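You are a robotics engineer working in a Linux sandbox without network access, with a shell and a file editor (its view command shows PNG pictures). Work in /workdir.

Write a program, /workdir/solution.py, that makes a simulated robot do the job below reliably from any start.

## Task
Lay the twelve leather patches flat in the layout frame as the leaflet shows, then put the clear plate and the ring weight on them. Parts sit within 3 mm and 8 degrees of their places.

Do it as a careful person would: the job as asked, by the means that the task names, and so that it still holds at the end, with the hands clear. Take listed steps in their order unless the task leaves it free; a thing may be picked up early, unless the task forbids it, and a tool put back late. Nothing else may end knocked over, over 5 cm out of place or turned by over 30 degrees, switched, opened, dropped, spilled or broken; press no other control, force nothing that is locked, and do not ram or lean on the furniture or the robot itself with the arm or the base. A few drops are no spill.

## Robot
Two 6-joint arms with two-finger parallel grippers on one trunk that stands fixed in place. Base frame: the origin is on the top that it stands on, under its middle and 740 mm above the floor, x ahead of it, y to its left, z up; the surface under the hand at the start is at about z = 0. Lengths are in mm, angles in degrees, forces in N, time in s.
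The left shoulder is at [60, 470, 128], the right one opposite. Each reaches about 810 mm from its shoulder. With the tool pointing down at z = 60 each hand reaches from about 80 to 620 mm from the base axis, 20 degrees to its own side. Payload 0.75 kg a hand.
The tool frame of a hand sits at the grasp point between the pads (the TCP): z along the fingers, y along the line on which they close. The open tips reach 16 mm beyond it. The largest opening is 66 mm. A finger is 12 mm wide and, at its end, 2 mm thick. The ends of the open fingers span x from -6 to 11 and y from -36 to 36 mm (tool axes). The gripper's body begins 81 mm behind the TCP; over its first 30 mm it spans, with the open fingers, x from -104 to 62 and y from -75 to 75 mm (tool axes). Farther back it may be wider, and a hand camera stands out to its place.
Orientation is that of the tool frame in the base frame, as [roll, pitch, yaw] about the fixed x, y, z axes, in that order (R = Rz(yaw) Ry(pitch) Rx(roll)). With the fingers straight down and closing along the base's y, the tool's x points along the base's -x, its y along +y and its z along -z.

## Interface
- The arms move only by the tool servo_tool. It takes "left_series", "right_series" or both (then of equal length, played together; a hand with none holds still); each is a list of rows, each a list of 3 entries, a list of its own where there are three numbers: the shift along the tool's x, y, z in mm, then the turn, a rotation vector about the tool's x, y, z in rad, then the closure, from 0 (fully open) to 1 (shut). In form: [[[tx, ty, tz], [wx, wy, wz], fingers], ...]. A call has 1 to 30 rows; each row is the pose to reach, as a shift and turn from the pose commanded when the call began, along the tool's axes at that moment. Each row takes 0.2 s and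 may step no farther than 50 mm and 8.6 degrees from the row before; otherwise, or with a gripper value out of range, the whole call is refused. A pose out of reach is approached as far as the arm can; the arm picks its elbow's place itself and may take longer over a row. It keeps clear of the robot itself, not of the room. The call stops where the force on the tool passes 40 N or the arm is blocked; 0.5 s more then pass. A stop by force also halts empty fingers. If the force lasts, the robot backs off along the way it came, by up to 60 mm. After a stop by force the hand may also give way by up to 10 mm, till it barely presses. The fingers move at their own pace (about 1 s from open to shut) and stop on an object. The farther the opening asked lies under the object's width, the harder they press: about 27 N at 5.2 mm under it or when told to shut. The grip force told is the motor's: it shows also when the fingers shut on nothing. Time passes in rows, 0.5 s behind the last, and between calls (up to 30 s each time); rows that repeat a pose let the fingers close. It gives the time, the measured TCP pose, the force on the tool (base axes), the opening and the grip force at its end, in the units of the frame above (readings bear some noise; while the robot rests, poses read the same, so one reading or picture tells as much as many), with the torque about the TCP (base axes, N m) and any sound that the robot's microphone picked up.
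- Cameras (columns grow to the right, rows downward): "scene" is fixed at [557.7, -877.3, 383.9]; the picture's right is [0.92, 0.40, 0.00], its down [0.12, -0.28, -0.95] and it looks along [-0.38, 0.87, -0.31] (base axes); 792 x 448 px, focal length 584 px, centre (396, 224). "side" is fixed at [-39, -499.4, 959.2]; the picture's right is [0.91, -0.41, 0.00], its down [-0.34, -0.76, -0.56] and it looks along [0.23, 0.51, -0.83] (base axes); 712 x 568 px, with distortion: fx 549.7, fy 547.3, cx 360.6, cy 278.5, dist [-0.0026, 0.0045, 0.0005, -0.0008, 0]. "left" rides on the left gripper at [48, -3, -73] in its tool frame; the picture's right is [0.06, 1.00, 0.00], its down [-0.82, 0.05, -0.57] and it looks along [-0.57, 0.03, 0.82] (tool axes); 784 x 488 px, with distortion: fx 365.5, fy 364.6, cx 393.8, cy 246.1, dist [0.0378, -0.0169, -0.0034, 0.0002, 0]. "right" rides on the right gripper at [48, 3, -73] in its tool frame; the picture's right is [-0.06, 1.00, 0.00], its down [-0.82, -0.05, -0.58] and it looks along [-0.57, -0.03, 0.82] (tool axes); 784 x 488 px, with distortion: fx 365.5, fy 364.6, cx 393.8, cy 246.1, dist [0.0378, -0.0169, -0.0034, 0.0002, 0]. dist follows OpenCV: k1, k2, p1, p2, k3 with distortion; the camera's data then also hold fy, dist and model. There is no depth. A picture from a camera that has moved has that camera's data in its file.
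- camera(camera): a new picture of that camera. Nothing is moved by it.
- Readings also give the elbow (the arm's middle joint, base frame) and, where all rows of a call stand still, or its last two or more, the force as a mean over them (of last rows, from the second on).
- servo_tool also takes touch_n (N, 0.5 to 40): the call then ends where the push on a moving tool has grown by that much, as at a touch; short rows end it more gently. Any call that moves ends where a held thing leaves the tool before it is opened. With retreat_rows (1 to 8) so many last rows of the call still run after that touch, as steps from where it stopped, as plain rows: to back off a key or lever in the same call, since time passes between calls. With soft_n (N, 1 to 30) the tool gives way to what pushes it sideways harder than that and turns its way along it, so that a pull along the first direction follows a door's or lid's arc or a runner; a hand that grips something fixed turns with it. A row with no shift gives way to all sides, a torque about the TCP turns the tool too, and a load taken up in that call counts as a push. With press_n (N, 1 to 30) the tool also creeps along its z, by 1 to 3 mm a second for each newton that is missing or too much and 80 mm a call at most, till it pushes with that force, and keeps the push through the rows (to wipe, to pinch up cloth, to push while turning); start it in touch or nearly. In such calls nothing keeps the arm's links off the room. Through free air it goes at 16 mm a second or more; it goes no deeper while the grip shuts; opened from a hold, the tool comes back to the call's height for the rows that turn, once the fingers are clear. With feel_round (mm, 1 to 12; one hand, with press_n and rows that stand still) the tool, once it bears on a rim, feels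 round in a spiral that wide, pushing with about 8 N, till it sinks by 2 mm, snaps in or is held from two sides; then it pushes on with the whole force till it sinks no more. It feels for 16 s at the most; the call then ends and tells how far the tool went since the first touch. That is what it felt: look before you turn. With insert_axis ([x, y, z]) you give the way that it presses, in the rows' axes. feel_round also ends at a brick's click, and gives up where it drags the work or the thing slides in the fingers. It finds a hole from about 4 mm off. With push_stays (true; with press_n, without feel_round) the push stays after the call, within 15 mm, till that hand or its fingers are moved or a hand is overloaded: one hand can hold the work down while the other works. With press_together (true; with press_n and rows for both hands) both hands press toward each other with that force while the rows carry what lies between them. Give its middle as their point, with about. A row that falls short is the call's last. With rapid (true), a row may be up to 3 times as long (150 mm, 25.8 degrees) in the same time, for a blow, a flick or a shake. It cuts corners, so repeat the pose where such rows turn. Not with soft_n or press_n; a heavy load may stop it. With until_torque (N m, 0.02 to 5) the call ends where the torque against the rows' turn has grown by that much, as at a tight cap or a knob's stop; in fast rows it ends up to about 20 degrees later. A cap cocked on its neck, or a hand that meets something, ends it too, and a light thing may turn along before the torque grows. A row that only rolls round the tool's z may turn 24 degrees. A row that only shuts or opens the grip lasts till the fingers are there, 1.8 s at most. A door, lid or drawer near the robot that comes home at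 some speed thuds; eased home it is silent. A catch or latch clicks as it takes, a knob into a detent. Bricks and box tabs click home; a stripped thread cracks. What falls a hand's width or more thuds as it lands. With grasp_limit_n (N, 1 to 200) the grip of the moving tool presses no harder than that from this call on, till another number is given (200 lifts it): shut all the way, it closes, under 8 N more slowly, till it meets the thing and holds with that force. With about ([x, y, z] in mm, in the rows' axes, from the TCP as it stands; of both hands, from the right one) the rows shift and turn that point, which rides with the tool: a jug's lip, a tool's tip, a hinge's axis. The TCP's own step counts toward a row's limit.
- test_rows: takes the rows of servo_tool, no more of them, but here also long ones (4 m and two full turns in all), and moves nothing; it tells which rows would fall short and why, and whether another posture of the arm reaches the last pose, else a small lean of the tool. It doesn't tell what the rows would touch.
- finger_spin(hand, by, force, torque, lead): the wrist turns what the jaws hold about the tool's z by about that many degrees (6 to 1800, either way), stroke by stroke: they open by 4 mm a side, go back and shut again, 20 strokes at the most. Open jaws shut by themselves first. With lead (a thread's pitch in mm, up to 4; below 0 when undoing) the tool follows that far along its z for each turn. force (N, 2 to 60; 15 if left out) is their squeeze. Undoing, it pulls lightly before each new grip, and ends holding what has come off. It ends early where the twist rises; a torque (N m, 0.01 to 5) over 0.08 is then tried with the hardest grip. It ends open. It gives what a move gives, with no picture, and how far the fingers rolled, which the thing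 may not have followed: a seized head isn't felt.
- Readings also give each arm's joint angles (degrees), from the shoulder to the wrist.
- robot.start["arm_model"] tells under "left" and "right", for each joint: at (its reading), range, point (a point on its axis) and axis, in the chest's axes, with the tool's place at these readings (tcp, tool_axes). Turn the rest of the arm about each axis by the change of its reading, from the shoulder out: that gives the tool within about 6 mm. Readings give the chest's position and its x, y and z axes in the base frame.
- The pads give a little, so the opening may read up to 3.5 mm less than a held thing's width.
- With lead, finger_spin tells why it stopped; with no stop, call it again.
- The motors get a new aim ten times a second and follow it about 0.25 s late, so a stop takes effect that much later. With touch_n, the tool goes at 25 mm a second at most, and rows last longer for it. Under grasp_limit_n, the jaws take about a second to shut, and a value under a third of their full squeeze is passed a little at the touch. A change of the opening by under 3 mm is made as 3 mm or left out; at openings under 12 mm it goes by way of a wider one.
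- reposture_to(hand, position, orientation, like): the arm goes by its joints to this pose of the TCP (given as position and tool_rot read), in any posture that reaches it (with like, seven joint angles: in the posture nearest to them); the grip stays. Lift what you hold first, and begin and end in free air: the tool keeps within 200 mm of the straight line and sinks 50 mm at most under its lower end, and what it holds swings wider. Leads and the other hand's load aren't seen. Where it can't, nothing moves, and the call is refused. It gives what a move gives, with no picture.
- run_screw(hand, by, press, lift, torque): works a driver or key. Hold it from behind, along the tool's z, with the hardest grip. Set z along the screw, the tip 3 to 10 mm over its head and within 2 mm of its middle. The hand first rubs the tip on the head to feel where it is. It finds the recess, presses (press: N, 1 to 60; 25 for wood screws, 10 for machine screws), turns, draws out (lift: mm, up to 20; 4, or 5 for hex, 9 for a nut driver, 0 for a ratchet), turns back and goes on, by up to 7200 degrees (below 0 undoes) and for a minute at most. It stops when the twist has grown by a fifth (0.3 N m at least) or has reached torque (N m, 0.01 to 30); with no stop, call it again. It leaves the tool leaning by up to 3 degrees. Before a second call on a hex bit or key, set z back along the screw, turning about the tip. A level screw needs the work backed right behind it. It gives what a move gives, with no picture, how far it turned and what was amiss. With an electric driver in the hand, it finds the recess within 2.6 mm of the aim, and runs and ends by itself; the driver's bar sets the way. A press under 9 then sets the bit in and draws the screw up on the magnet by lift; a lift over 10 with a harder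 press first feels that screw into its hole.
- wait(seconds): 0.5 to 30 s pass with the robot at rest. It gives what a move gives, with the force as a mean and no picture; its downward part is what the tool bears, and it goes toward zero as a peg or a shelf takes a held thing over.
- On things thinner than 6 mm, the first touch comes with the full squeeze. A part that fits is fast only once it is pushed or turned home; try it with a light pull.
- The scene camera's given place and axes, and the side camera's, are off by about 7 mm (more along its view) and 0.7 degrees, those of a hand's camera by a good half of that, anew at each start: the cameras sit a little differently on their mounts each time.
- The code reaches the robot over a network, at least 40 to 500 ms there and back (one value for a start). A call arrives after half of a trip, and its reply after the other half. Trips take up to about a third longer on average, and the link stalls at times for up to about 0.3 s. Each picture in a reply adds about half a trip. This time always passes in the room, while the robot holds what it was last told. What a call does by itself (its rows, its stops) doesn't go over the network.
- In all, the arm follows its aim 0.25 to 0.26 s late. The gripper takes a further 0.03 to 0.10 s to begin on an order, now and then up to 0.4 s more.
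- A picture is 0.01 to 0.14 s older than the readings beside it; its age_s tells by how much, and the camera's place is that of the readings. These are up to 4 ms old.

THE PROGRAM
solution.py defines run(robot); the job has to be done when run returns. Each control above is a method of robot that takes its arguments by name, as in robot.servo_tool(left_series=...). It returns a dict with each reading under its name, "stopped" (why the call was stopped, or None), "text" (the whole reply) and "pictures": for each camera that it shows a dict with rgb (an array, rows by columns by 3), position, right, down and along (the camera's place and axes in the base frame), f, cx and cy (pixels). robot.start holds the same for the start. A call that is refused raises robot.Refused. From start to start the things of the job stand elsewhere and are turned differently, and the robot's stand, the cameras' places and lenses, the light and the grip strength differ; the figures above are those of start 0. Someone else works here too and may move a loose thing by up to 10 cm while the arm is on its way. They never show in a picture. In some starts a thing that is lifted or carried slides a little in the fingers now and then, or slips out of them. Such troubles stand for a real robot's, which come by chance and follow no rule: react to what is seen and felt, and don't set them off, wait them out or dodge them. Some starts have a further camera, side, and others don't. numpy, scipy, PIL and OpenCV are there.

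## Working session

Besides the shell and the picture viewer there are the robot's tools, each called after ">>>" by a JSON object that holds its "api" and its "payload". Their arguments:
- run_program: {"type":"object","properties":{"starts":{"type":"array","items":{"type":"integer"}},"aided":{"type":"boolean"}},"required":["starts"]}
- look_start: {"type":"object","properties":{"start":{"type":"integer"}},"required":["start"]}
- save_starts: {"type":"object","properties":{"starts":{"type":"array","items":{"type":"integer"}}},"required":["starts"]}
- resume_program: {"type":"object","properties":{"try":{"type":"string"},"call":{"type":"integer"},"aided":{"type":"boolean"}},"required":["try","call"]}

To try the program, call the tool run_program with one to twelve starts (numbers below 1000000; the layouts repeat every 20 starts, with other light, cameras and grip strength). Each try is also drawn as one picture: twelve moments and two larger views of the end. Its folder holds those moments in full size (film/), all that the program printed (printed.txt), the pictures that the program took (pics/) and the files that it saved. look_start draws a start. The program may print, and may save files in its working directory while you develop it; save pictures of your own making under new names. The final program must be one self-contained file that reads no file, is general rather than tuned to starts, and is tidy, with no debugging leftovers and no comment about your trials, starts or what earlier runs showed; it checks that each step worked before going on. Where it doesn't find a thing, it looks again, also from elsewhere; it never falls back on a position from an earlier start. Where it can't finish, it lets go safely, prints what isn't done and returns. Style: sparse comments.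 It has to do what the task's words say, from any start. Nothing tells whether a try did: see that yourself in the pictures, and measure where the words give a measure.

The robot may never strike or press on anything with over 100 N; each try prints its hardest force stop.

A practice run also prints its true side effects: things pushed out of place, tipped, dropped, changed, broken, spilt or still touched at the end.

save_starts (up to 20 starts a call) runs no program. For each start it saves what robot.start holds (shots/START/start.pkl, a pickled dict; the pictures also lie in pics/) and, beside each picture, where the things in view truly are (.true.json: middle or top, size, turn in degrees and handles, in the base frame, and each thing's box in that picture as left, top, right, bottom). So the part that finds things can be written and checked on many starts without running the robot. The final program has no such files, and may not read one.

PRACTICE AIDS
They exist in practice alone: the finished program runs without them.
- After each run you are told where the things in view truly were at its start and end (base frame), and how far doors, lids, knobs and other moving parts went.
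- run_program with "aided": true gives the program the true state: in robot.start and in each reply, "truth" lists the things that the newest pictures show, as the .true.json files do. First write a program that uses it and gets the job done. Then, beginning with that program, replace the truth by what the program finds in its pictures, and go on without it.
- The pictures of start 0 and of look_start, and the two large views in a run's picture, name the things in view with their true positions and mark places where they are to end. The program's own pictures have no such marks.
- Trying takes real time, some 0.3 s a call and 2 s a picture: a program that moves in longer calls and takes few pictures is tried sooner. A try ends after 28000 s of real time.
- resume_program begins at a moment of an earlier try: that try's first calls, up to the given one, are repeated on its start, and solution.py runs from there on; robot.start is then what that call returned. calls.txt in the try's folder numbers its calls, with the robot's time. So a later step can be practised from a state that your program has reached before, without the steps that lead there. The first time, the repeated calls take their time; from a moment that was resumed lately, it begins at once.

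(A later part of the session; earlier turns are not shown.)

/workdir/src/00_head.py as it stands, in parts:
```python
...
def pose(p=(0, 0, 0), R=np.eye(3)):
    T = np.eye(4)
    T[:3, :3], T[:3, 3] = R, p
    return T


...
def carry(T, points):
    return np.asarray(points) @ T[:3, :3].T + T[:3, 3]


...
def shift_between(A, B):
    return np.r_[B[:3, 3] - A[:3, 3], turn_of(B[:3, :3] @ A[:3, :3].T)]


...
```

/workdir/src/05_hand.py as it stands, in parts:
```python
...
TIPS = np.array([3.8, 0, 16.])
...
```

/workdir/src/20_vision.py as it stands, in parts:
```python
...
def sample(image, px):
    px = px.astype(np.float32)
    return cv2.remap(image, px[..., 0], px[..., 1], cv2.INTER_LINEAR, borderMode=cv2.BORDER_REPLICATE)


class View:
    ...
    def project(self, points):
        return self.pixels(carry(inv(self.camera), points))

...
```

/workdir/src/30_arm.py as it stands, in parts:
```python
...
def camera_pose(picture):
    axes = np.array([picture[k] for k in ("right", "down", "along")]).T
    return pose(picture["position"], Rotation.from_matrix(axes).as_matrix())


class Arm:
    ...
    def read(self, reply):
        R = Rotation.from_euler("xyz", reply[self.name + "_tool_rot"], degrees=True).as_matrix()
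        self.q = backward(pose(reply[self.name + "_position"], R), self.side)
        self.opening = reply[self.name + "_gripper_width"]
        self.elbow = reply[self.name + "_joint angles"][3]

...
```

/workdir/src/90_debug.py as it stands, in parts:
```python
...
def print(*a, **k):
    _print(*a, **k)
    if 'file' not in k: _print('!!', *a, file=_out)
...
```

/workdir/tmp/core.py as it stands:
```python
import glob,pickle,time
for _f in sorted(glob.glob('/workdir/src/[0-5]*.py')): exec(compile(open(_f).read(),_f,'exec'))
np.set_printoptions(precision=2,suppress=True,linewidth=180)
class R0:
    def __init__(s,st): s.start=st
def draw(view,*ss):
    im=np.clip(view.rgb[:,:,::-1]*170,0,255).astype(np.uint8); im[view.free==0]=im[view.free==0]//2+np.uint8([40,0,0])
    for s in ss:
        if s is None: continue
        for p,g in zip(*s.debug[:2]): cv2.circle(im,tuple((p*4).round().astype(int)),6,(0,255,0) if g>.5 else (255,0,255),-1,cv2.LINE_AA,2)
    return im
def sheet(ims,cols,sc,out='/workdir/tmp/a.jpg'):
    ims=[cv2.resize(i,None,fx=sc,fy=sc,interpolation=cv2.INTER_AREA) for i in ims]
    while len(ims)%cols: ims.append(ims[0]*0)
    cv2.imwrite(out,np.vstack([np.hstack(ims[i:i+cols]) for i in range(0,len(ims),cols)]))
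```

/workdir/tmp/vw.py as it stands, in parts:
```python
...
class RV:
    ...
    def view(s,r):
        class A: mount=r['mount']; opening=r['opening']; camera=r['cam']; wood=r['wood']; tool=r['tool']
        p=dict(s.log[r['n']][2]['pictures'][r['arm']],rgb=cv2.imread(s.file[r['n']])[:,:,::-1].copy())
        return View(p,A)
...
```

```bash
cd /workdir && grep -m1 -B42 "does not line up" runs/023_start101/dbg.txt | grep -v "pic\|look" | cut -c1-130; echo; grep -m1 -B14 -A45 "grey patch of column 1 is not seen in the hand" runs/023_start102/dbg.txt | grep -v "pic" | cut -c1-130
```

```text
      sight layout frame: agree 0.98 share 0.32 shift [-0.23  0.68 -0.1  -0.15 -0.04  0.06]
      -> layout frame [336.27  50.14   0.43   0.02  -0.06   2.08] seen-est [-0.12  0.25 -0.04 -0.1  -0.04  0.05]
      sight layout frame: agree 0.99 share 0.22 shift [ 0.12 -0.11 -0.42 -0.07  0.03 -0.02]
      -> layout frame [336.26  50.13   0.43   0.02  -0.06   2.08] seen-est [ 0.08 -0.07 -0.19 -0.05  0.01 -0.01]
      settle True 2 [ 0.12  0.01  1.    0.14 -0.4   0.07]
      sight layout frame: agree 0.99 share 0.22 shift [-0.01  0.02 -0.19 -0.06  0.02 -0.03]
      -> layout frame [336.25  50.14   0.43   0.02  -0.06   2.08] seen-est [ 0.    0.01 -0.09 -0.04  0.01 -0.02]
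      settle False 16 [ 0.42 -0.16 -0.02 -0.07 -0.07 -0.04]
      sight layout frame: agree 0.99 share 0.22 shift [-0.02 -0.23 -0.13 -0.09  0.01 -0.05]
      -> layout frame [336.24  50.15   0.44   0.02  -0.05   2.08] seen-est [ 0.01 -0.11 -0.08 -0.05  0.01 -0.03]
      settle True 5 [0.1  0.35 0.35 0.12 0.01 0.12]
      sight layout frame: agree 0.99 share 0.23 shift [ 0.03 -0.11 -0.06 -0.08  0.   -0.05]
      -> layout frame [336.23  50.15   0.44   0.02  -0.05   2.08] seen-est [ 0.02 -0.04 -0.05 -0.05  0.01 -0.03]
      settle False 16 [-1.47  2.4  -0.79 -0.1   0.32  0.17]
      sight layout frame: agree 0.99 share 0.22 shift [ 0.12  0.3  -0.24 -0.04  0.01 -0.01]
      -> layout frame [336.22  50.16   0.44   0.02  -0.05   2.08] seen-est [ 0.05  0.16 -0.09 -0.04  0.01 -0.01]
      settle True 4 [-0.37  0.01  0.83 -0.04  0.28 -0.16]
      sight layout frame: agree 0.99 share 0.22 shift [-0.1  -0.   -0.06 -0.07  0.   -0.03]
      -> layout frame [336.21  50.17   0.44   0.02  -0.05   2.08] seen-est [-0.06  0.02 -0.03 -0.05 -0.   -0.02]
      settle True 9 [-0.22 -0.12  0.71 -0.16  0.18  0.1 ]
      sight layout frame: agree 0.99 share 0.22 shift [-0.03  0.11  0.1  -0.07 -0.01 -0.03]
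      -> layout frame [336.2   50.18   0.44   0.02  -0.05   2.08] seen-est [-0.04  0.1   0.04 -0.05 -0.01 -0.02]
      settle True 5 [-0.09  0.06 -0.05 -0.13  0.21  0.04]
      sight layout frame: agree 0.99 share 0.23 shift [-0.14 -0.1   0.13 -0.08 -0.01 -0.05]
      -> layout frame [336.19  50.19   0.44   0.01  -0.05   2.08] seen-est [-0.08 -0.01  0.04 -0.06 -0.01 -0.03]
      settle True 6 [ 0.3   0.19  0.51 -0.06  0.03  0.19]
!! again: the grey patch of column 2 does not line up

      settle True 0 [ 0.51 -1.04 -0.54  0.04 -0.08  0.5 ]
      sight grey patch of column 1: agree 0.59 share 1.00 shift [ 0.53 -0.67  0.55 -0.12 -0.57  0.04]
      sight grey patch of column 1: agree 0.58 share 1.00 shift [ 0.65 -0.79 -0.05 -0.24 -0.03 -0.01]
      sight grey patch of column 1: agree 0.62 share 1.00 shift [-0.76  0.67  8.27  0.13 -2.35  0.16]
      -> grey patch of column 1 [ 244.3   231.65   11.86    5.61    5.69 -118.18] seen-est [-0.    0.    0.03 -0.   -0.   -0.  ]
      settle True 0 [-0.3   1.09 -1.72  0.33 -0.12 -0.07]
      descend 1 [ 0.28 -0.24  0.26 -0.18  0.14 -0.23]
      grip 0 -> 49.6
STEP grey patch of column 1 call 143 t 272.8
  deliver left
      look grey patch of column 1: agree 0.37 share 0.87 shift [ 1.88  0.79  0.26  0.01  0.02 -1.25]
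      look grey patch of column 1: agree 0.58 share 0.88 shift [ 1.42  2.15  2.39  5.59 -0.58  0.03]
!! again: the grey patch of column 1 is not seen in the hand
  let_go left
  set_down left
      settle True 1 [ 0.02 -0.47  1.57 -0.13  0.02 -0.07]
      descend 1 [ 0.01 -0.41  0.73 -0.04 -0.16  0.19]
      grip 63.6 -> 62.6
STEP grey patch of column 1 call 152 t 290.1
  find grey patch of column 1
      detect grey patch of column 1: agree 1.00 share 1.00 shift [130.  60.  -1.  -1.   1.  91.]
      -> grey patch of column 1 [130.2   60.26  -0.74  -0.54   1.07  91.39] seen-est [-0.   -0.    0.    0.01 -0.   -0.01]
STEP grey patch of column 1 call 154 t 291.9
  fetch grey patch of column 1
    plan left cost 28 width 49.2 play 14 tilt 0 yaw 180 at [130.2   60.26  -0.74  -0.54   1.07  91.39]
      sight grey patch of column 1: agree 1.00 share 1.00 shift [-0.14 -1.04  0.58  3.81  1.37 -0.27]
      -> grey patch of column 1 [130.03  59.36  -0.2    3.51  -0.9   91.13] seen-est [-0.01 -0.07  0.01  0.    0.   -0.  ]
      settle True 0 [ 1.2   0.46 -1.97  0.19 -0.03 -0.21]
      sight grey patch of column 1: agree 1.00 share 1.00 shift [ 0.06  0.32  0.68 -1.35 -0.28  0.03]
      -> grey patch of column 1 [130.02  59.55  -0.01   2.3   -0.1   91.17] seen-est [ 0.03  0.18  0.27 -0.03 -0.   -0.02]
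      settle True 0 [-0.11 -0.51  1.42 -0.13 -0.03  0.07]
      descend 1 [ 0.29 -0.43 -0.52  0.15  0.09  0.02]
      grip 0 -> 48.6
STEP grey patch of column 1 call 162 t 307.2
  deliver left
      look grey patch of column 1: agree 1.00 share 0.80 shift [ 1.43 -0.41  0.9   0.07  0.16 -1.37]
      sight layout frame: agree 0.96 share 0.28 shift [ 0.24 -0.36 -0.19 -0.03  0.31  0.09]
      -> layout frame [290.12  10.95  -0.06  -0.07   0.03  -8.74] seen-est [ 0.09 -0.07 -0.04 -0.    0.08  0.02]
      look grey patch of column 1: agree 0.30 share 0.81 shift [-0.41 -0.21 -1.28  0.01 -0.   -1.37]
      look grey patch of column 1: agree 1.00 share 0.80 shift [-6.07  0.69 -0.92 -0.18  2.97 -0.67]
      sight layout frame: agree 0.93 share 0.22 shift [-0.21 -0.11 -0.61  0.07  0.1  -0.02]
      -> layout frame [290.21  10.83  -0.07  -0.07   0.03  -8.75] seen-est [-0.05 -0.09 -0.19  0.01  0.04 -0.01]
      look grey patch of column 1: agree 1.00 share 0.80 shift [ 0.12  0.08  0.14  0.09 -0.01 -0.31]
      sight layout frame: agree 0.89 share 0.22 shift [-0.09 -0.08 -0.17  0.06  0.11 -0.03]
      -> layout frame [290.25  10.79  -0.07  -0.07   0.03  -8.76] seen-est [-0.01 -0.07 -0.04  0.03  0.06 -0.02]
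      settle True 1 [-0.04 -0.39 -0.92 -0.04 -0.09 -0.22]
      look grey patch of column 1: agree 1.00 share 0.80 shift [-0.01 -0.02  0.1   0.02 -0.05 -0.04]
      sight layout frame: agree 0.90 share 0.21 shift [-0.32 -0.14 -0.14  0.03  0.08 -0.05]
      -> layout frame [290.28  10.77  -0.07  -0.07   0.04  -8.76] seen-est [-0.12 -0.09 -0.04  0.02  0.05 -0.03]
      settle True 5 [-0.03 -0.31 -1.19 -0.16 -0.21  0.1 ]
```

```bash
cd /workdir && cat tmp/t6.py; python3 - <<'E'
import pickle,numpy as np
np.set_printoptions(precision=1,suppress=True,linewidth=200)
L=pickle.load(open('/workdir/runs/023_start106/log.pkl','rb'))
for i in (194,196,197,198,199,205,215,217,220,221,239):
    n,kw,d=L[i]
    if n!='camera': print(i,n,np.array(d['left_position']),np.array(d['left_tool_rot']),np.array(d['left_joint angles']),np.array(d['left_elbow']),np.array(d['left_contact_force']),d['stopped'])
print([(j['range']) for j in L[0][2]['arm_model']['left']['joints']] if 'joints' in L[0][2]['arm_model']['left'] else L[0][2]['arm_model']['left'])
E
sed -n '194,200p' runs/023_start106/calls.txt | cut -c1-300; grep -m1 -B56 "does not line up" runs/023_start101/dbg.txt | grep "look" | cut -c1-130; grep -m1 -B14 -A12 "grey patch of column 1 is not where" runs/023_start102/dbg.txt | cut -c1-150;  grep "detect grey patch of column 1" runs/023_start102/dbg.txt
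```

```text
exec(open('/workdir/tmp/core.py').read()); exec(open('/workdir/tmp/replay.py').read())
import sys
R=Replay(int(sys.argv[1]))
for i in range(int(sys.argv[2]),int(sys.argv[3])+1):
    if i>=len(R.log): break
    n,kw,r=R.log[i]
    if n!='servo_tool': print(i,n); continue
    h='left' if 'left_series' in kw else 'right'; sd=1 if h=='left' else -1
    Rm=Rotation.from_euler('xyz',r[h+'_tool_rot'],degrees=True).as_matrix()
    q=backward(pose(r[h+'_position'],Rm),sd)
    rows=kw[h+'_series']
    print(i,h[0],len(rows),np.array(rows[-1][0]).round(1),(np.array(rows[-1][1])/RAD).round(1),'| pos',np.array(r[h+'_position']),'q',q.round(1),'F',np.array(r[h+'_contact_force']),r[h+'_gripper_width'],r['stopped'] or '')
194 servo_tool [210.3 419.4  71. ] [-179.2   -3.4   83.3] [ 22.5 -29.7   0.  149.2  -3.5  62.3 -72.6] [-30.  507.1 418. ] [ 3.8 -2.4 -1.4] None
196 servo_tool [208.3 420.4  67.4] [-179.3   -3.4   83.3] [ 22.4 -29.8   0.  150.1  -3.5  61.4 -72.6] [-30.  507.1 418. ] [0.9 0.4 2.2] None
197 servo_tool [208.1 420.5  67.2] [-179.3   -3.4   83.3] [ 22.4 -29.8   0.  150.1  -3.5  61.3 -72.6] [-30.  507.1 418. ] [ 0.  -1.1  2.4] None
198 servo_tool [207.9 420.5  67. ] [-179.3   -3.4   83.4] [ 22.4 -29.8   0.  150.2  -3.5  61.3 -72.5] [-30.  507.1 418. ] [0.1 0.  2.4] None
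199 servo_tool [207.8 420.5  66.8] [-179.3   -3.4   83.6] [ 22.4 -29.8   0.  150.2  -3.5  61.3 -72.2] [-30.  507.1 418. ] [0.  0.1 0.9] None
205 servo_tool [207.  420.5  65.8] [-179.1   -3.2   83.7] [ 22.3 -29.8   0.  150.4  -3.3  61.2 -72.5] [-30.  507.1 418. ] [0.  0.3 0.9] None
215 servo_tool [206.8 420.7  65.5] [-179.    -3.2   83.7] [ 22.2 -29.7   0.  150.4  -3.3  61.2 -72.4] [-30.  507.1 418. ] [-0.6  0.2  1.5] None
217 servo_tool [203.7 423.4  98.2] [ 177.5    2.4 -129.2] [ 21.9 -34.8   0.  146.4  -3.2  70.1  73.8] [-52.8 516.1 407.9] [ 2.7 -1.9  0.4] None
220 servo_tool [205.1 425.4  74.8] [179.5   3.2 -94.8] [ 20.9 -32.2   0.  149.9  -3.2  63.8 107.5] [-42.  509.2 414.1] [-0.7 -0.5  2.6] None
221 servo_tool [207.2 425.6  71.9] [179.2   3.2 -95.4] [ 20.5 -31.1   0.  149.9  -3.2  62.8 106.6] [-37.  506.1 415.9] [-0.5  0.6  2.2] None
239 servo_tool [206.  426.2  70.3] [178.9   3.3 -95.8] [ 20.5 -31.    0.  150.1  -3.2  62.8 106.2] [-37. 506. 416.] [-0.7 -0.5  0.4] None
{'at': [16.29, -11.08, 0.0, 80.79, -0.02, 110.84, 16.22], 'range': [[-175.0, 175.0], [-104.0, 70.0], [0.0, 0.0], [2.0, 178.0], [-175.0, 175.0], [-105.0, 126.0], [-175.0, 175.0]], 'point': [[60.0, 470.0, -48.0], [60.0, 470.0, 0.0], [60.0, 470.0, 0.0], [60.8, 469.8, 305.9], [240.8, 417.1, 375.2], [330.9, 390.8, 409.9], [329.9, 391.1, 305.1]], 'axis': [[0.0, 0.0, -1.0], [0.2805, 0.9598, 0.0], [0.0, 0.0, 0.0], [0.2805, 0.9598, 0.0], [-0.9003, 0.2631, -0.3467], [0.2804, 0.9599, 0.0003], [0.0093, -0.003, 1.0]], 'slides': [False, False, False, False, False, False, False], 'tcp': [329.1, 391.4, 210.2], 'tool_axes': [[-1.0, 0.0003, 0.0085], [0.0004, 1.0, 0.003], [-0.0085, 0.003, -1.0]]}
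194 235.6 s servo_tool
195 235.6 s camera
196 236.7 s servo_tool
197 237.4 s servo_tool
198 238.4 s servo_tool
199 239.2 s servo_tool
200 239.9 s servo_tool
      look grey patch of column 2: agree 1.00 share 0.82 shift [-0.05  0.41  1.03  0.14 -0.05  0.45]
      look grey patch of column 2: agree 1.00 share 0.82 shift [ 0.21 -0.07  0.12  0.24 -0.02 -0.03]
      look grey patch of column 2: agree 1.00 share 0.82 shift [-0.05  0.04  0.03  0.15 -0.02 -0.01]
      look grey patch of column 2: agree 1.00 share 0.81 shift [-0.02 -0.   -0.01  0.07 -0.02  0.11]
      look grey patch of column 2: agree 1.00 share 0.81 shift [-0.01  0.   -0.02  0.04 -0.03  0.02]
      look grey patch of column 2: agree 1.00 share 0.82 shift [-0.02 -0.02 -0.03  0.07 -0.02  0.07]
      look grey patch of column 2: agree 1.00 share 0.81 shift [ 0.01  0.04  0.04  0.02 -0.02  0.02]
      look grey patch of column 2: agree 1.00 share 0.81 shift [ 0.01  0.02  0.04  0.05 -0.02  0.05]
      look grey patch of column 2: agree 0.98 share 0.81 shift [ 0.06 -0.03 -0.12 -0.06 -0.01  0.03]
      detect black patch of column 2: agree 1.00 share 1.00 shift [ 328. -203.   17.    0.    0.   11.]
      detect black patch of column 3: agree 0.75 share 0.80 shift [ 243. -374.   18.   -0.   -0.   69.]
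      detect black patch of column 4: agree 1.00 share 1.00 shift [ 252. -200.   17.    0.    0.    5.]
      detect black patch of column 4: agree 0.75 share 0.84 shift [ 242. -375.   18.   -0.    0.  171.]
      detect grey patch of column 4: agree 1.00 share 0.75 shift [ 244. -373.   17.    0.   -0.   -6.]
      detect grey patch of column 1: agree 0.82 share 0.90 shift [ 246. -394.   -7.    1.   -1.   71.]
      -> grey patch of column 1 [ 245.86 -393.52   -6.85    1.62   -0.89   71.02] seen-est [ 0.08 -0.31 -0.44 -0.18 -0.08  0.02]
STEP grey patch of column 1 call 96 t 169.4
  fetch grey patch of column 1
    plan right cost 6 width 49.2 play 14 tilt 0 yaw 0 at [ 245.86 -393.52   -6.85    1.62   -0.89   71.02]
      [pic 98 right]
      sight grey patch of column 1: agree 0.06 share 1.00 shift [ 0.12  0.39  0.5   0.3   0.26 -0.14]
      sight grey patch of column 1: agree 0.12 share 1.00 shift [-8.07  2.25 -0.17  0.09  0.06 -0.47]
      sight grey patch of column 1: agree 0.13 share 1.00 shift [-6.48  6.47 -1.4   0.33 -1.96  1.45]
!! again: the grey patch of column 1 is not where it was
STEP grey patch of column 1 call 98 t 176.5
  find grey patch of column 1
      [pic 100 right]
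      detect grey patch of column 1: agree 0.71 share 1.00 shift [ 243. -376.   16.    0.    0.  173.]
      detect brown patch of column 3: agree 1.00 share 1.00 shift [ 319. -377.   17.   -0.    0.    1.]
      detect grey patch of column 4: agree 1.00 share 1.00 shift [ 243. -374.   18.    0.   -0.   -7.]
      [pic 102 right]
      detect brown patch of column 1: agree 1.00 share 1.00 shift [ 323. -292.   18.    0.   -0.    2.]
      detect black patch of column 2: agree 1.00 share 0.79 shift [ 327. -207.   20.   -0.   -0.   11.]
      detect brown patch of column 3: agree 0.88 share 1.00 shift [ 320. -378.   17.    0.    0.    2.]
      [pic 104 right]
      detect grey patch of column 1: agree 0.71 share 1.00 shift [ 245. -375.   16.    0.    0.  173.]
      detect grey patch of column 1: agree 0.81 share 1.00 shift [ 329. -203.   17.   -0.    0. -173.]
      detect grey patch of column 1: agree 0.98 share 0.61 shift [ 246. -373.   17.    0.   -0.  174.]
      detect grey patch of column 1: agree 0.91 share 0.80 shift [ 330. -204.   16.   -0.    0. -173.]
      detect grey patch of column 1: agree 1.00 share 0.61 shift [244. 232.  15.   0.   0. -15.]
      detect grey patch of column 1: agree 1.00 share 0.54 shift [242. 234.  16.   0.   0. -16.]
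      detect grey patch of column 1: agree 0.91 share 0.58 shift [ 334. -225.   -8.   -4.    0.   86.]
      detect grey patch of column 1: agree 0.97 share 0.58 shift [ 260. -220.  -11.    3.    6.   -7.]
      detect grey patch of column 1: agree 0.79 share 1.00 shift [ 328. -206.   17.   -0.    0. -173.]
      detect grey patch of column 1: agree 0.76 share 1.00 shift [ 239. -395.   -8.    0.    1.   70.]
      detect grey patch of column 1: agree 0.81 share 1.00 shift [ 328. -205.   17.   -0.    0. -173.]
      detect grey patch of column 1: agree 0.75 share 0.80 shift [ 244. -375.   16.    0.   -0.   71.]
      detect grey patch of column 1: agree 0.82 share 0.90 shift [ 246. -394.   -7.    1.   -1.   71.]
      detect grey patch of column 1: agree 0.71 share 1.00 shift [ 243. -376.   16.    0.    0.  173.]
      detect grey patch of column 1: agree 0.71 share 1.00 shift [ 245. -375.   16.    0.    0.  173.]
      detect grey patch of column 1: agree 0.70 share 1.00 shift [ 244. -377.   14.   -0.   -0.  173.]
      detect grey patch of column 1: agree 0.77 share 1.00 shift [ 241. -386.   -7.    4.   -2.   70.]
      detect grey patch of column 1: agree 0.74 share 1.00 shift [ 240. -367.   -4.   -1.   -3.   70.]
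      detect grey patch of column 1: agree 0.91 share 0.61 shift [ 334. -227.  -10.   -3.   -1.   86.]
      detect grey patch of column 1: agree 0.88 share 0.61 shift [ 259. -220.  -11.    3.    6.   -7.]
      detect grey patch of column 1: agree 0.85 share 1.00 shift [ 328. -206.   17.   -0.    0. -173.]
      detect grey patch of column 1: agree 0.71 share 1.00 shift [ 245. -376.   16.   -0.   -0.  173.]
      detect grey patch of column 1: agree 0.76 share 1.00 shift [ 239. -395.   -9.    1.    1.   70.]
      detect grey patch of column 1: agree 0.70 share 1.00 shift [ 246. -389.  -13.   -0.    6. -107.]
      detect grey patch of column 1: agree 0.79 share 1.00 shift [ 328. -205.   17.   -0.    0. -173.]
      detect grey patch of column 1: agree 0.76 share 0.84 shift [ 245. -375.   17.   -0.   -0.  174.]
      detect grey patch of column 1: agree 0.81 share 0.97 shift [ 248. -398.  -12.    2.   -0.   70.]
      detect grey patch of column 1: agree 0.73 share 1.00 shift [ 266. -196.   -6.    4.   -2.    8.]
      detect grey patch of column 1: agree 0.78 share 1.00 shift [327. 409.   5.  -7.  13. -14.]
      detect grey patch of column 1: agree 1.00 share 0.59 shift [242. 233.  15.   0.   0. -16.]
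      detect grey patch of column 1: agree 0.84 share 0.71 shift [ 243.  229.   -3.    0.    4. -119.]
      detect grey patch of column 1: agree 1.00 share 1.00 shift [130.  60.  -1.  -1.   1.  91.]
```

```bash
cd /workdir; cat > tmp/t26.py <<'E'
exec(open('/workdir/tmp/core.py').read()); exec(open('/workdir/tmp/vw.py').read())
for run in ('021','022','023_start101','023_start102','023_start103','023_start106'):
    R=RV(run); out={}
    for r in R.views:
        if r['who']=='sight' and 'patch' in r['name'] and r['seen'] and r['seen'][1]>.9:
            v=R.view(r); th=R.things[r['name']]
            c=np.median(sample(v.rgb,v.project(carry(r['seen'][0],np.c_[np.vstack([th.corners*.6,th.corners*.3]),[4.5]*8]))[None])[0],0)
            out.setdefault(r['name'].split()[0],[]).append(c[1])
    print(run,{k:(round(float(min(v)),2),round(float(max(v)),2)) for k,v in out.items()})
    # creep between last move reading and picture
    L=R.log; cr=[]
    for i,(n,kw,d) in enumerate(L):
        if n=='camera' and L[i-1][0]=='servo_tool':
            h=kw['camera']; sd=1 if h=='left' else -1; st=L[0][2]
            f=lambda d:pose(d[h+'_position'],Rotation.from_euler('xyz',d[h+'_tool_rot'],degrees=True).as_matrix())
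            M=inv(f(st))@camera_pose(st['pictures'][h]); T=camera_pose(d['pictures'][h])@inv(M)
            cr.append(shift_between(f(L[i-1][2])@pose(TIPS),T@pose(TIPS)))
    cr=np.array(cr); print('   creep rms',np.sqrt((cr**2).mean(0)),'max',abs(cr).max(0))
E
python3 tmp/t26.py
```

```text
021 {'black': (0.3, 0.42), 'grey': (0.74, 0.84), 'brown': (0.4, 0.53), 'red': (0.29, 0.41)}
   creep rms [0.26 0.4  0.24 0.05 0.05 0.05] max [1.15 0.95 0.8  0.14 0.16 0.2 ]
022 {'black': (0.24, 0.37), 'grey': (0.56, 0.66), 'brown': (0.31, 0.52), 'red': (0.22, 0.37)}
   creep rms [0.34 0.36 0.26 0.06 0.09 0.05] max [1.12 1.   0.81 0.21 0.22 0.17]
023_start101 {'black': (0.28, 0.42), 'grey': (0.63, 0.76), 'brown': (0.37, 0.57), 'red': (0.27, 0.39)}
   creep rms [0.57 0.5  0.36 0.07 0.06 0.06] max [1.7  1.3  1.46 0.39 0.28 0.24]
023_start102 {'black': (0.26, 0.41), 'grey': (0.59, 0.7), 'brown': (0.35, 0.56), 'red': (0.25, 0.42)}
   creep rms [0.55 0.49 0.42 0.09 0.07 0.07] max [1.52 1.74 1.56 0.31 0.21 0.32]
023_start103 {'black': (0.28, 0.39), 'grey': (0.63, 0.76), 'brown': (0.39, 0.57), 'red': (0.26, 0.41)}
   creep rms [0.42 0.48 0.38 0.05 0.07 0.07] max [1.39 1.56 1.01 0.23 0.36 0.44]
023_start106 {'black': (0.27, 0.39), 'grey': (0.67, 0.8), 'brown': (0.37, 0.5), 'red': (0.39, 0.41)}
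   creep rms [0.43 0.39 0.23 0.07 0.06 0.05] max [1.04 0.95 0.59 0.17 0.16 0.17]
```

```bash
cd /workdir && grep -m1 -B12 -A30 "held thing left" runs/023_start103/dbg.txt | grep -v pic | cut -c1-150; grep -B4 -A12 "  nudge" runs/023_start101/dbg.txt runs/023_start103/dbg.txt | grep -v pic | cut -d: -f2- | cut -c26-170 | grep "REST\|-> layout\|descend"; grep -B6 "lies elsewhere" runs/023_start103/dbg.txt | grep -v pic | cut -c1-150
```

```text
      settle False 16 [ 0.37  0.87  0.87  0.04 -0.23  0.14]
      look brown patch of column 3: agree 1.00 share 0.83 shift [-0.46  0.09  0.14 -0.02  0.09 -0.95]
      sight layout frame: agree 0.93 share 0.49 shift [ 0.33 -0.12 -0.16  0.02 -0.13 -0.  ]
      -> layout frame [333.18  71.72  -0.15  -0.03   0.05 -10.48] seen-est [ 0.13 -0.04 -0.08  0.02 -0.08  0.01]
      settle True 5 [ 0.31 -0.02  0.21 -0.12 -0.06  0.18]
      look brown patch of column 3: agree 1.00 share 0.83 shift [ 0.03 -0.13 -0.16  0.03 -0.03  0.03]
      sight layout frame: agree 0.93 share 0.49 shift [ 0.16  0.07 -0.05  0.   -0.1   0.02]
      -> layout frame [333.18  71.72  -0.15  -0.03   0.05 -10.48] seen-est [ 0.07  0.05 -0.04 -0.   -0.07  0.01]
    lined up [-0.45  0.23  5.06  0.1   0.02 -0.22]
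      grip 59.9 -> 60.8
      [call 256] stopped in row 3 (right hand): the held thing left the tool; the commanded pose is now the measured one
!! again: right arm: stopped in row 3 (right hand): the held thing left the tool; the commanded pose is now the measured one
STEP brown patch of column 3 call 256 t 329.8
  check brown patch of column 3 
      sight layout frame: agree 0.92 share 0.53 shift [ 0.05  0.76 -0.19  0.05 -0.06 -0.13]
      -> layout frame [333.15  71.76  -0.14  -0.03   0.05 -10.5 ] seen-est [ 0.05  0.46 -0.16  0.01 -0.04 -0.11]
      check brown patch of column 3: agree 1.00 share 1.00 shift [-0.78  0.14  0.03 -0.02  0.06 -0.55]
    REST brown patch of column 3 True [-1.48  0.13  0.03 -0.03  0.05 -0.74] 0.92 
STEP red patch of column 3 call 257 t 329.8
  fetch red patch of column 3
    plan left cost 9 width 50.3 play 14 tilt 0 yaw -5 at [316.45 289.8   16.98   0.     0.    12.39]
      sight red patch of column 3: agree 1.00 share 1.00 shift [ 0.16 -0.09 -0.15  0.01  0.02 -0.42]
      -> red patch of column 3 [316.55 289.74  16.95   0.     0.    12.01] seen-est [ 0.03 -0.01 -0.05  0.    0.01 -0.02]
      settle True 0 [ 1.03 -1.11  0.5  -0.14 -0.28 -0.23]
      sight red patch of column 3: agree 1.00 share 1.00 shift [-0.18 -0.04 -0.08  0.01  0.01 -0.05]
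      -> red patch of column 3 [316.52 289.72  16.95   0.     0.    11.98] seen-est [-0.07 -0.03 -0.03  0.    0.   -0.01]
      settle True 0 [ 0.25 -0.86  0.71  0.03  0.05  0.04]
      descend 1 [ 0.37 -0.97  1.35 -0.05 -0.07  0.13]
      grip 0 -> 49.5
STEP red patch of column 3 call 267 t 344.4
  deliver left
      look red patch of column 3: agree 1.00 share 0.81 shift [ 0.11  0.27  0.91 -0.   -0.07 -0.89]
      sight layout frame: agree 0.93 share 0.25 shift [ 0.02  0.08  0.4  -0.03  0.04 -0.17]
      -> layout frame [333.13  71.78  -0.14  -0.03   0.05 -10.49] seen-est [ 0.03  0.09  0.14 -0.02  0.04 -0.11]
      look red patch of column 3: agree 1.00 share 0.81 shift [-0.02 -0.03  0.   -0.   -0.08 -0.07]
      sight layout frame: agree 0.95 share 0.26 shift [-0.12  0.24  0.12 -0.03  0.04 -0.14]
-      -> layout frame [336.05  53.26   0.37  -0.    -0.07   1.87] seen-est [-0.04 -0.43 -0.14  0.02  0.02 -0.04]
-    REST grey patch of column 4 False [-1.33 -1.98  0.09 -0.01 -0.03  0.04] 0.33 
-      descend 1 [ 0.76  1.81 -1.83  0.17 -0.15 -0.11]
-      -> layout frame [335.47  50.72   0.37  -0.    -0.07   1.82] seen-est [ 0.32  0.12 -0.1  -0.18  0.1  -0.12]
-    REST grey patch of column 4 True [-0.13  0.69 -0.11  0.    0.02  0.05] 0.45 
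-      -> layout frame [332.91  71.35  -0.11  -0.01   0.06 -10.64] seen-est [ 0.14  0.17  0.15  0.03 -0.01 -0.02]
-    REST grey patch of column 1 False [-0.21  2.73 -0.27 -0.03  0.07 -0.25] 0.05 
-      descend 1 [-0.14  0.44 -1.23  0.14  0.15  0.39]
-      -> layout frame [332.91  71.36  -0.11  -0.01   0.06 -10.64] seen-est [ 0.05 -0.    0.03  0.   -0.   -0.02]
-    REST grey patch of column 1 True [ 0.42 -0.69 -0.2   0.01  0.04  0.01] 0.45 
  fetch brown patch of column 1
    plan left cost 6 width 44.4 play 14 tilt 0 yaw 0 at [150.61  39.36   0.     0.     0.   -10.35]
      sight brown patch of column 1: agree 0.45 share 1.00 shift [ 3.13 -2.71 -0.37  0.01  0.02 -0.19]
      sight brown patch of column 1: agree 0.97 share 1.00 shift [  0.53 -10.06   0.95  -0.05  -0.04  -0.38]
      -> brown patch of column 1 [150.84  30.26   0.14  -0.    -0.   -10.69] seen-est [ 0.01 -0.05  0.3   0.01 -0.01  0.  ]
!! again: the brown patch of column 1 lies elsewhere than it seemed
--
  fetch black patch of column 4
    plan right cost 4 width 45.3 play 14 tilt 0 yaw 4 at [ 243.12 -150.14    7.42   -0.59   -0.46    4.14]
      sight black patch of column 4: agree 0.51 share 1.00 shift [ 2.43  0.71  4.54  1.89  0.12 -0.16]
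      sight black patch of column 4: agree 0.98 share 1.00 shift [ 1.25  5.83  8.97  1.58  1.56 -0.43]
      -> black patch of column 4 [ 243.99 -144.94   16.29    1.37    1.18    3.74] seen-est [ 0.1   0.18 -0.05 -0.33 -0.15 -0.05]
!! again: the black patch of column 4 lies elsewhere than it seemed
```

```bash
cd /workdir && wc -l src/*.py && cat mk.sh
```

```text
   83 src/00_head.py
   29 src/05_hand.py
  229 src/10_things.py
  292 src/20_vision.py
  334 src/30_arm.py
  180 src/40_table.py
  295 src/50_job.py
   96 src/90_debug.py
 1538 total
#!/bin/bash
# mk.sh [final]
cd /workdir; if [ "$1" = final ]; then cat src/[0-8]*.py > solution.py; else cat src/[0-9]*.py $1 > solution.py; fi
```

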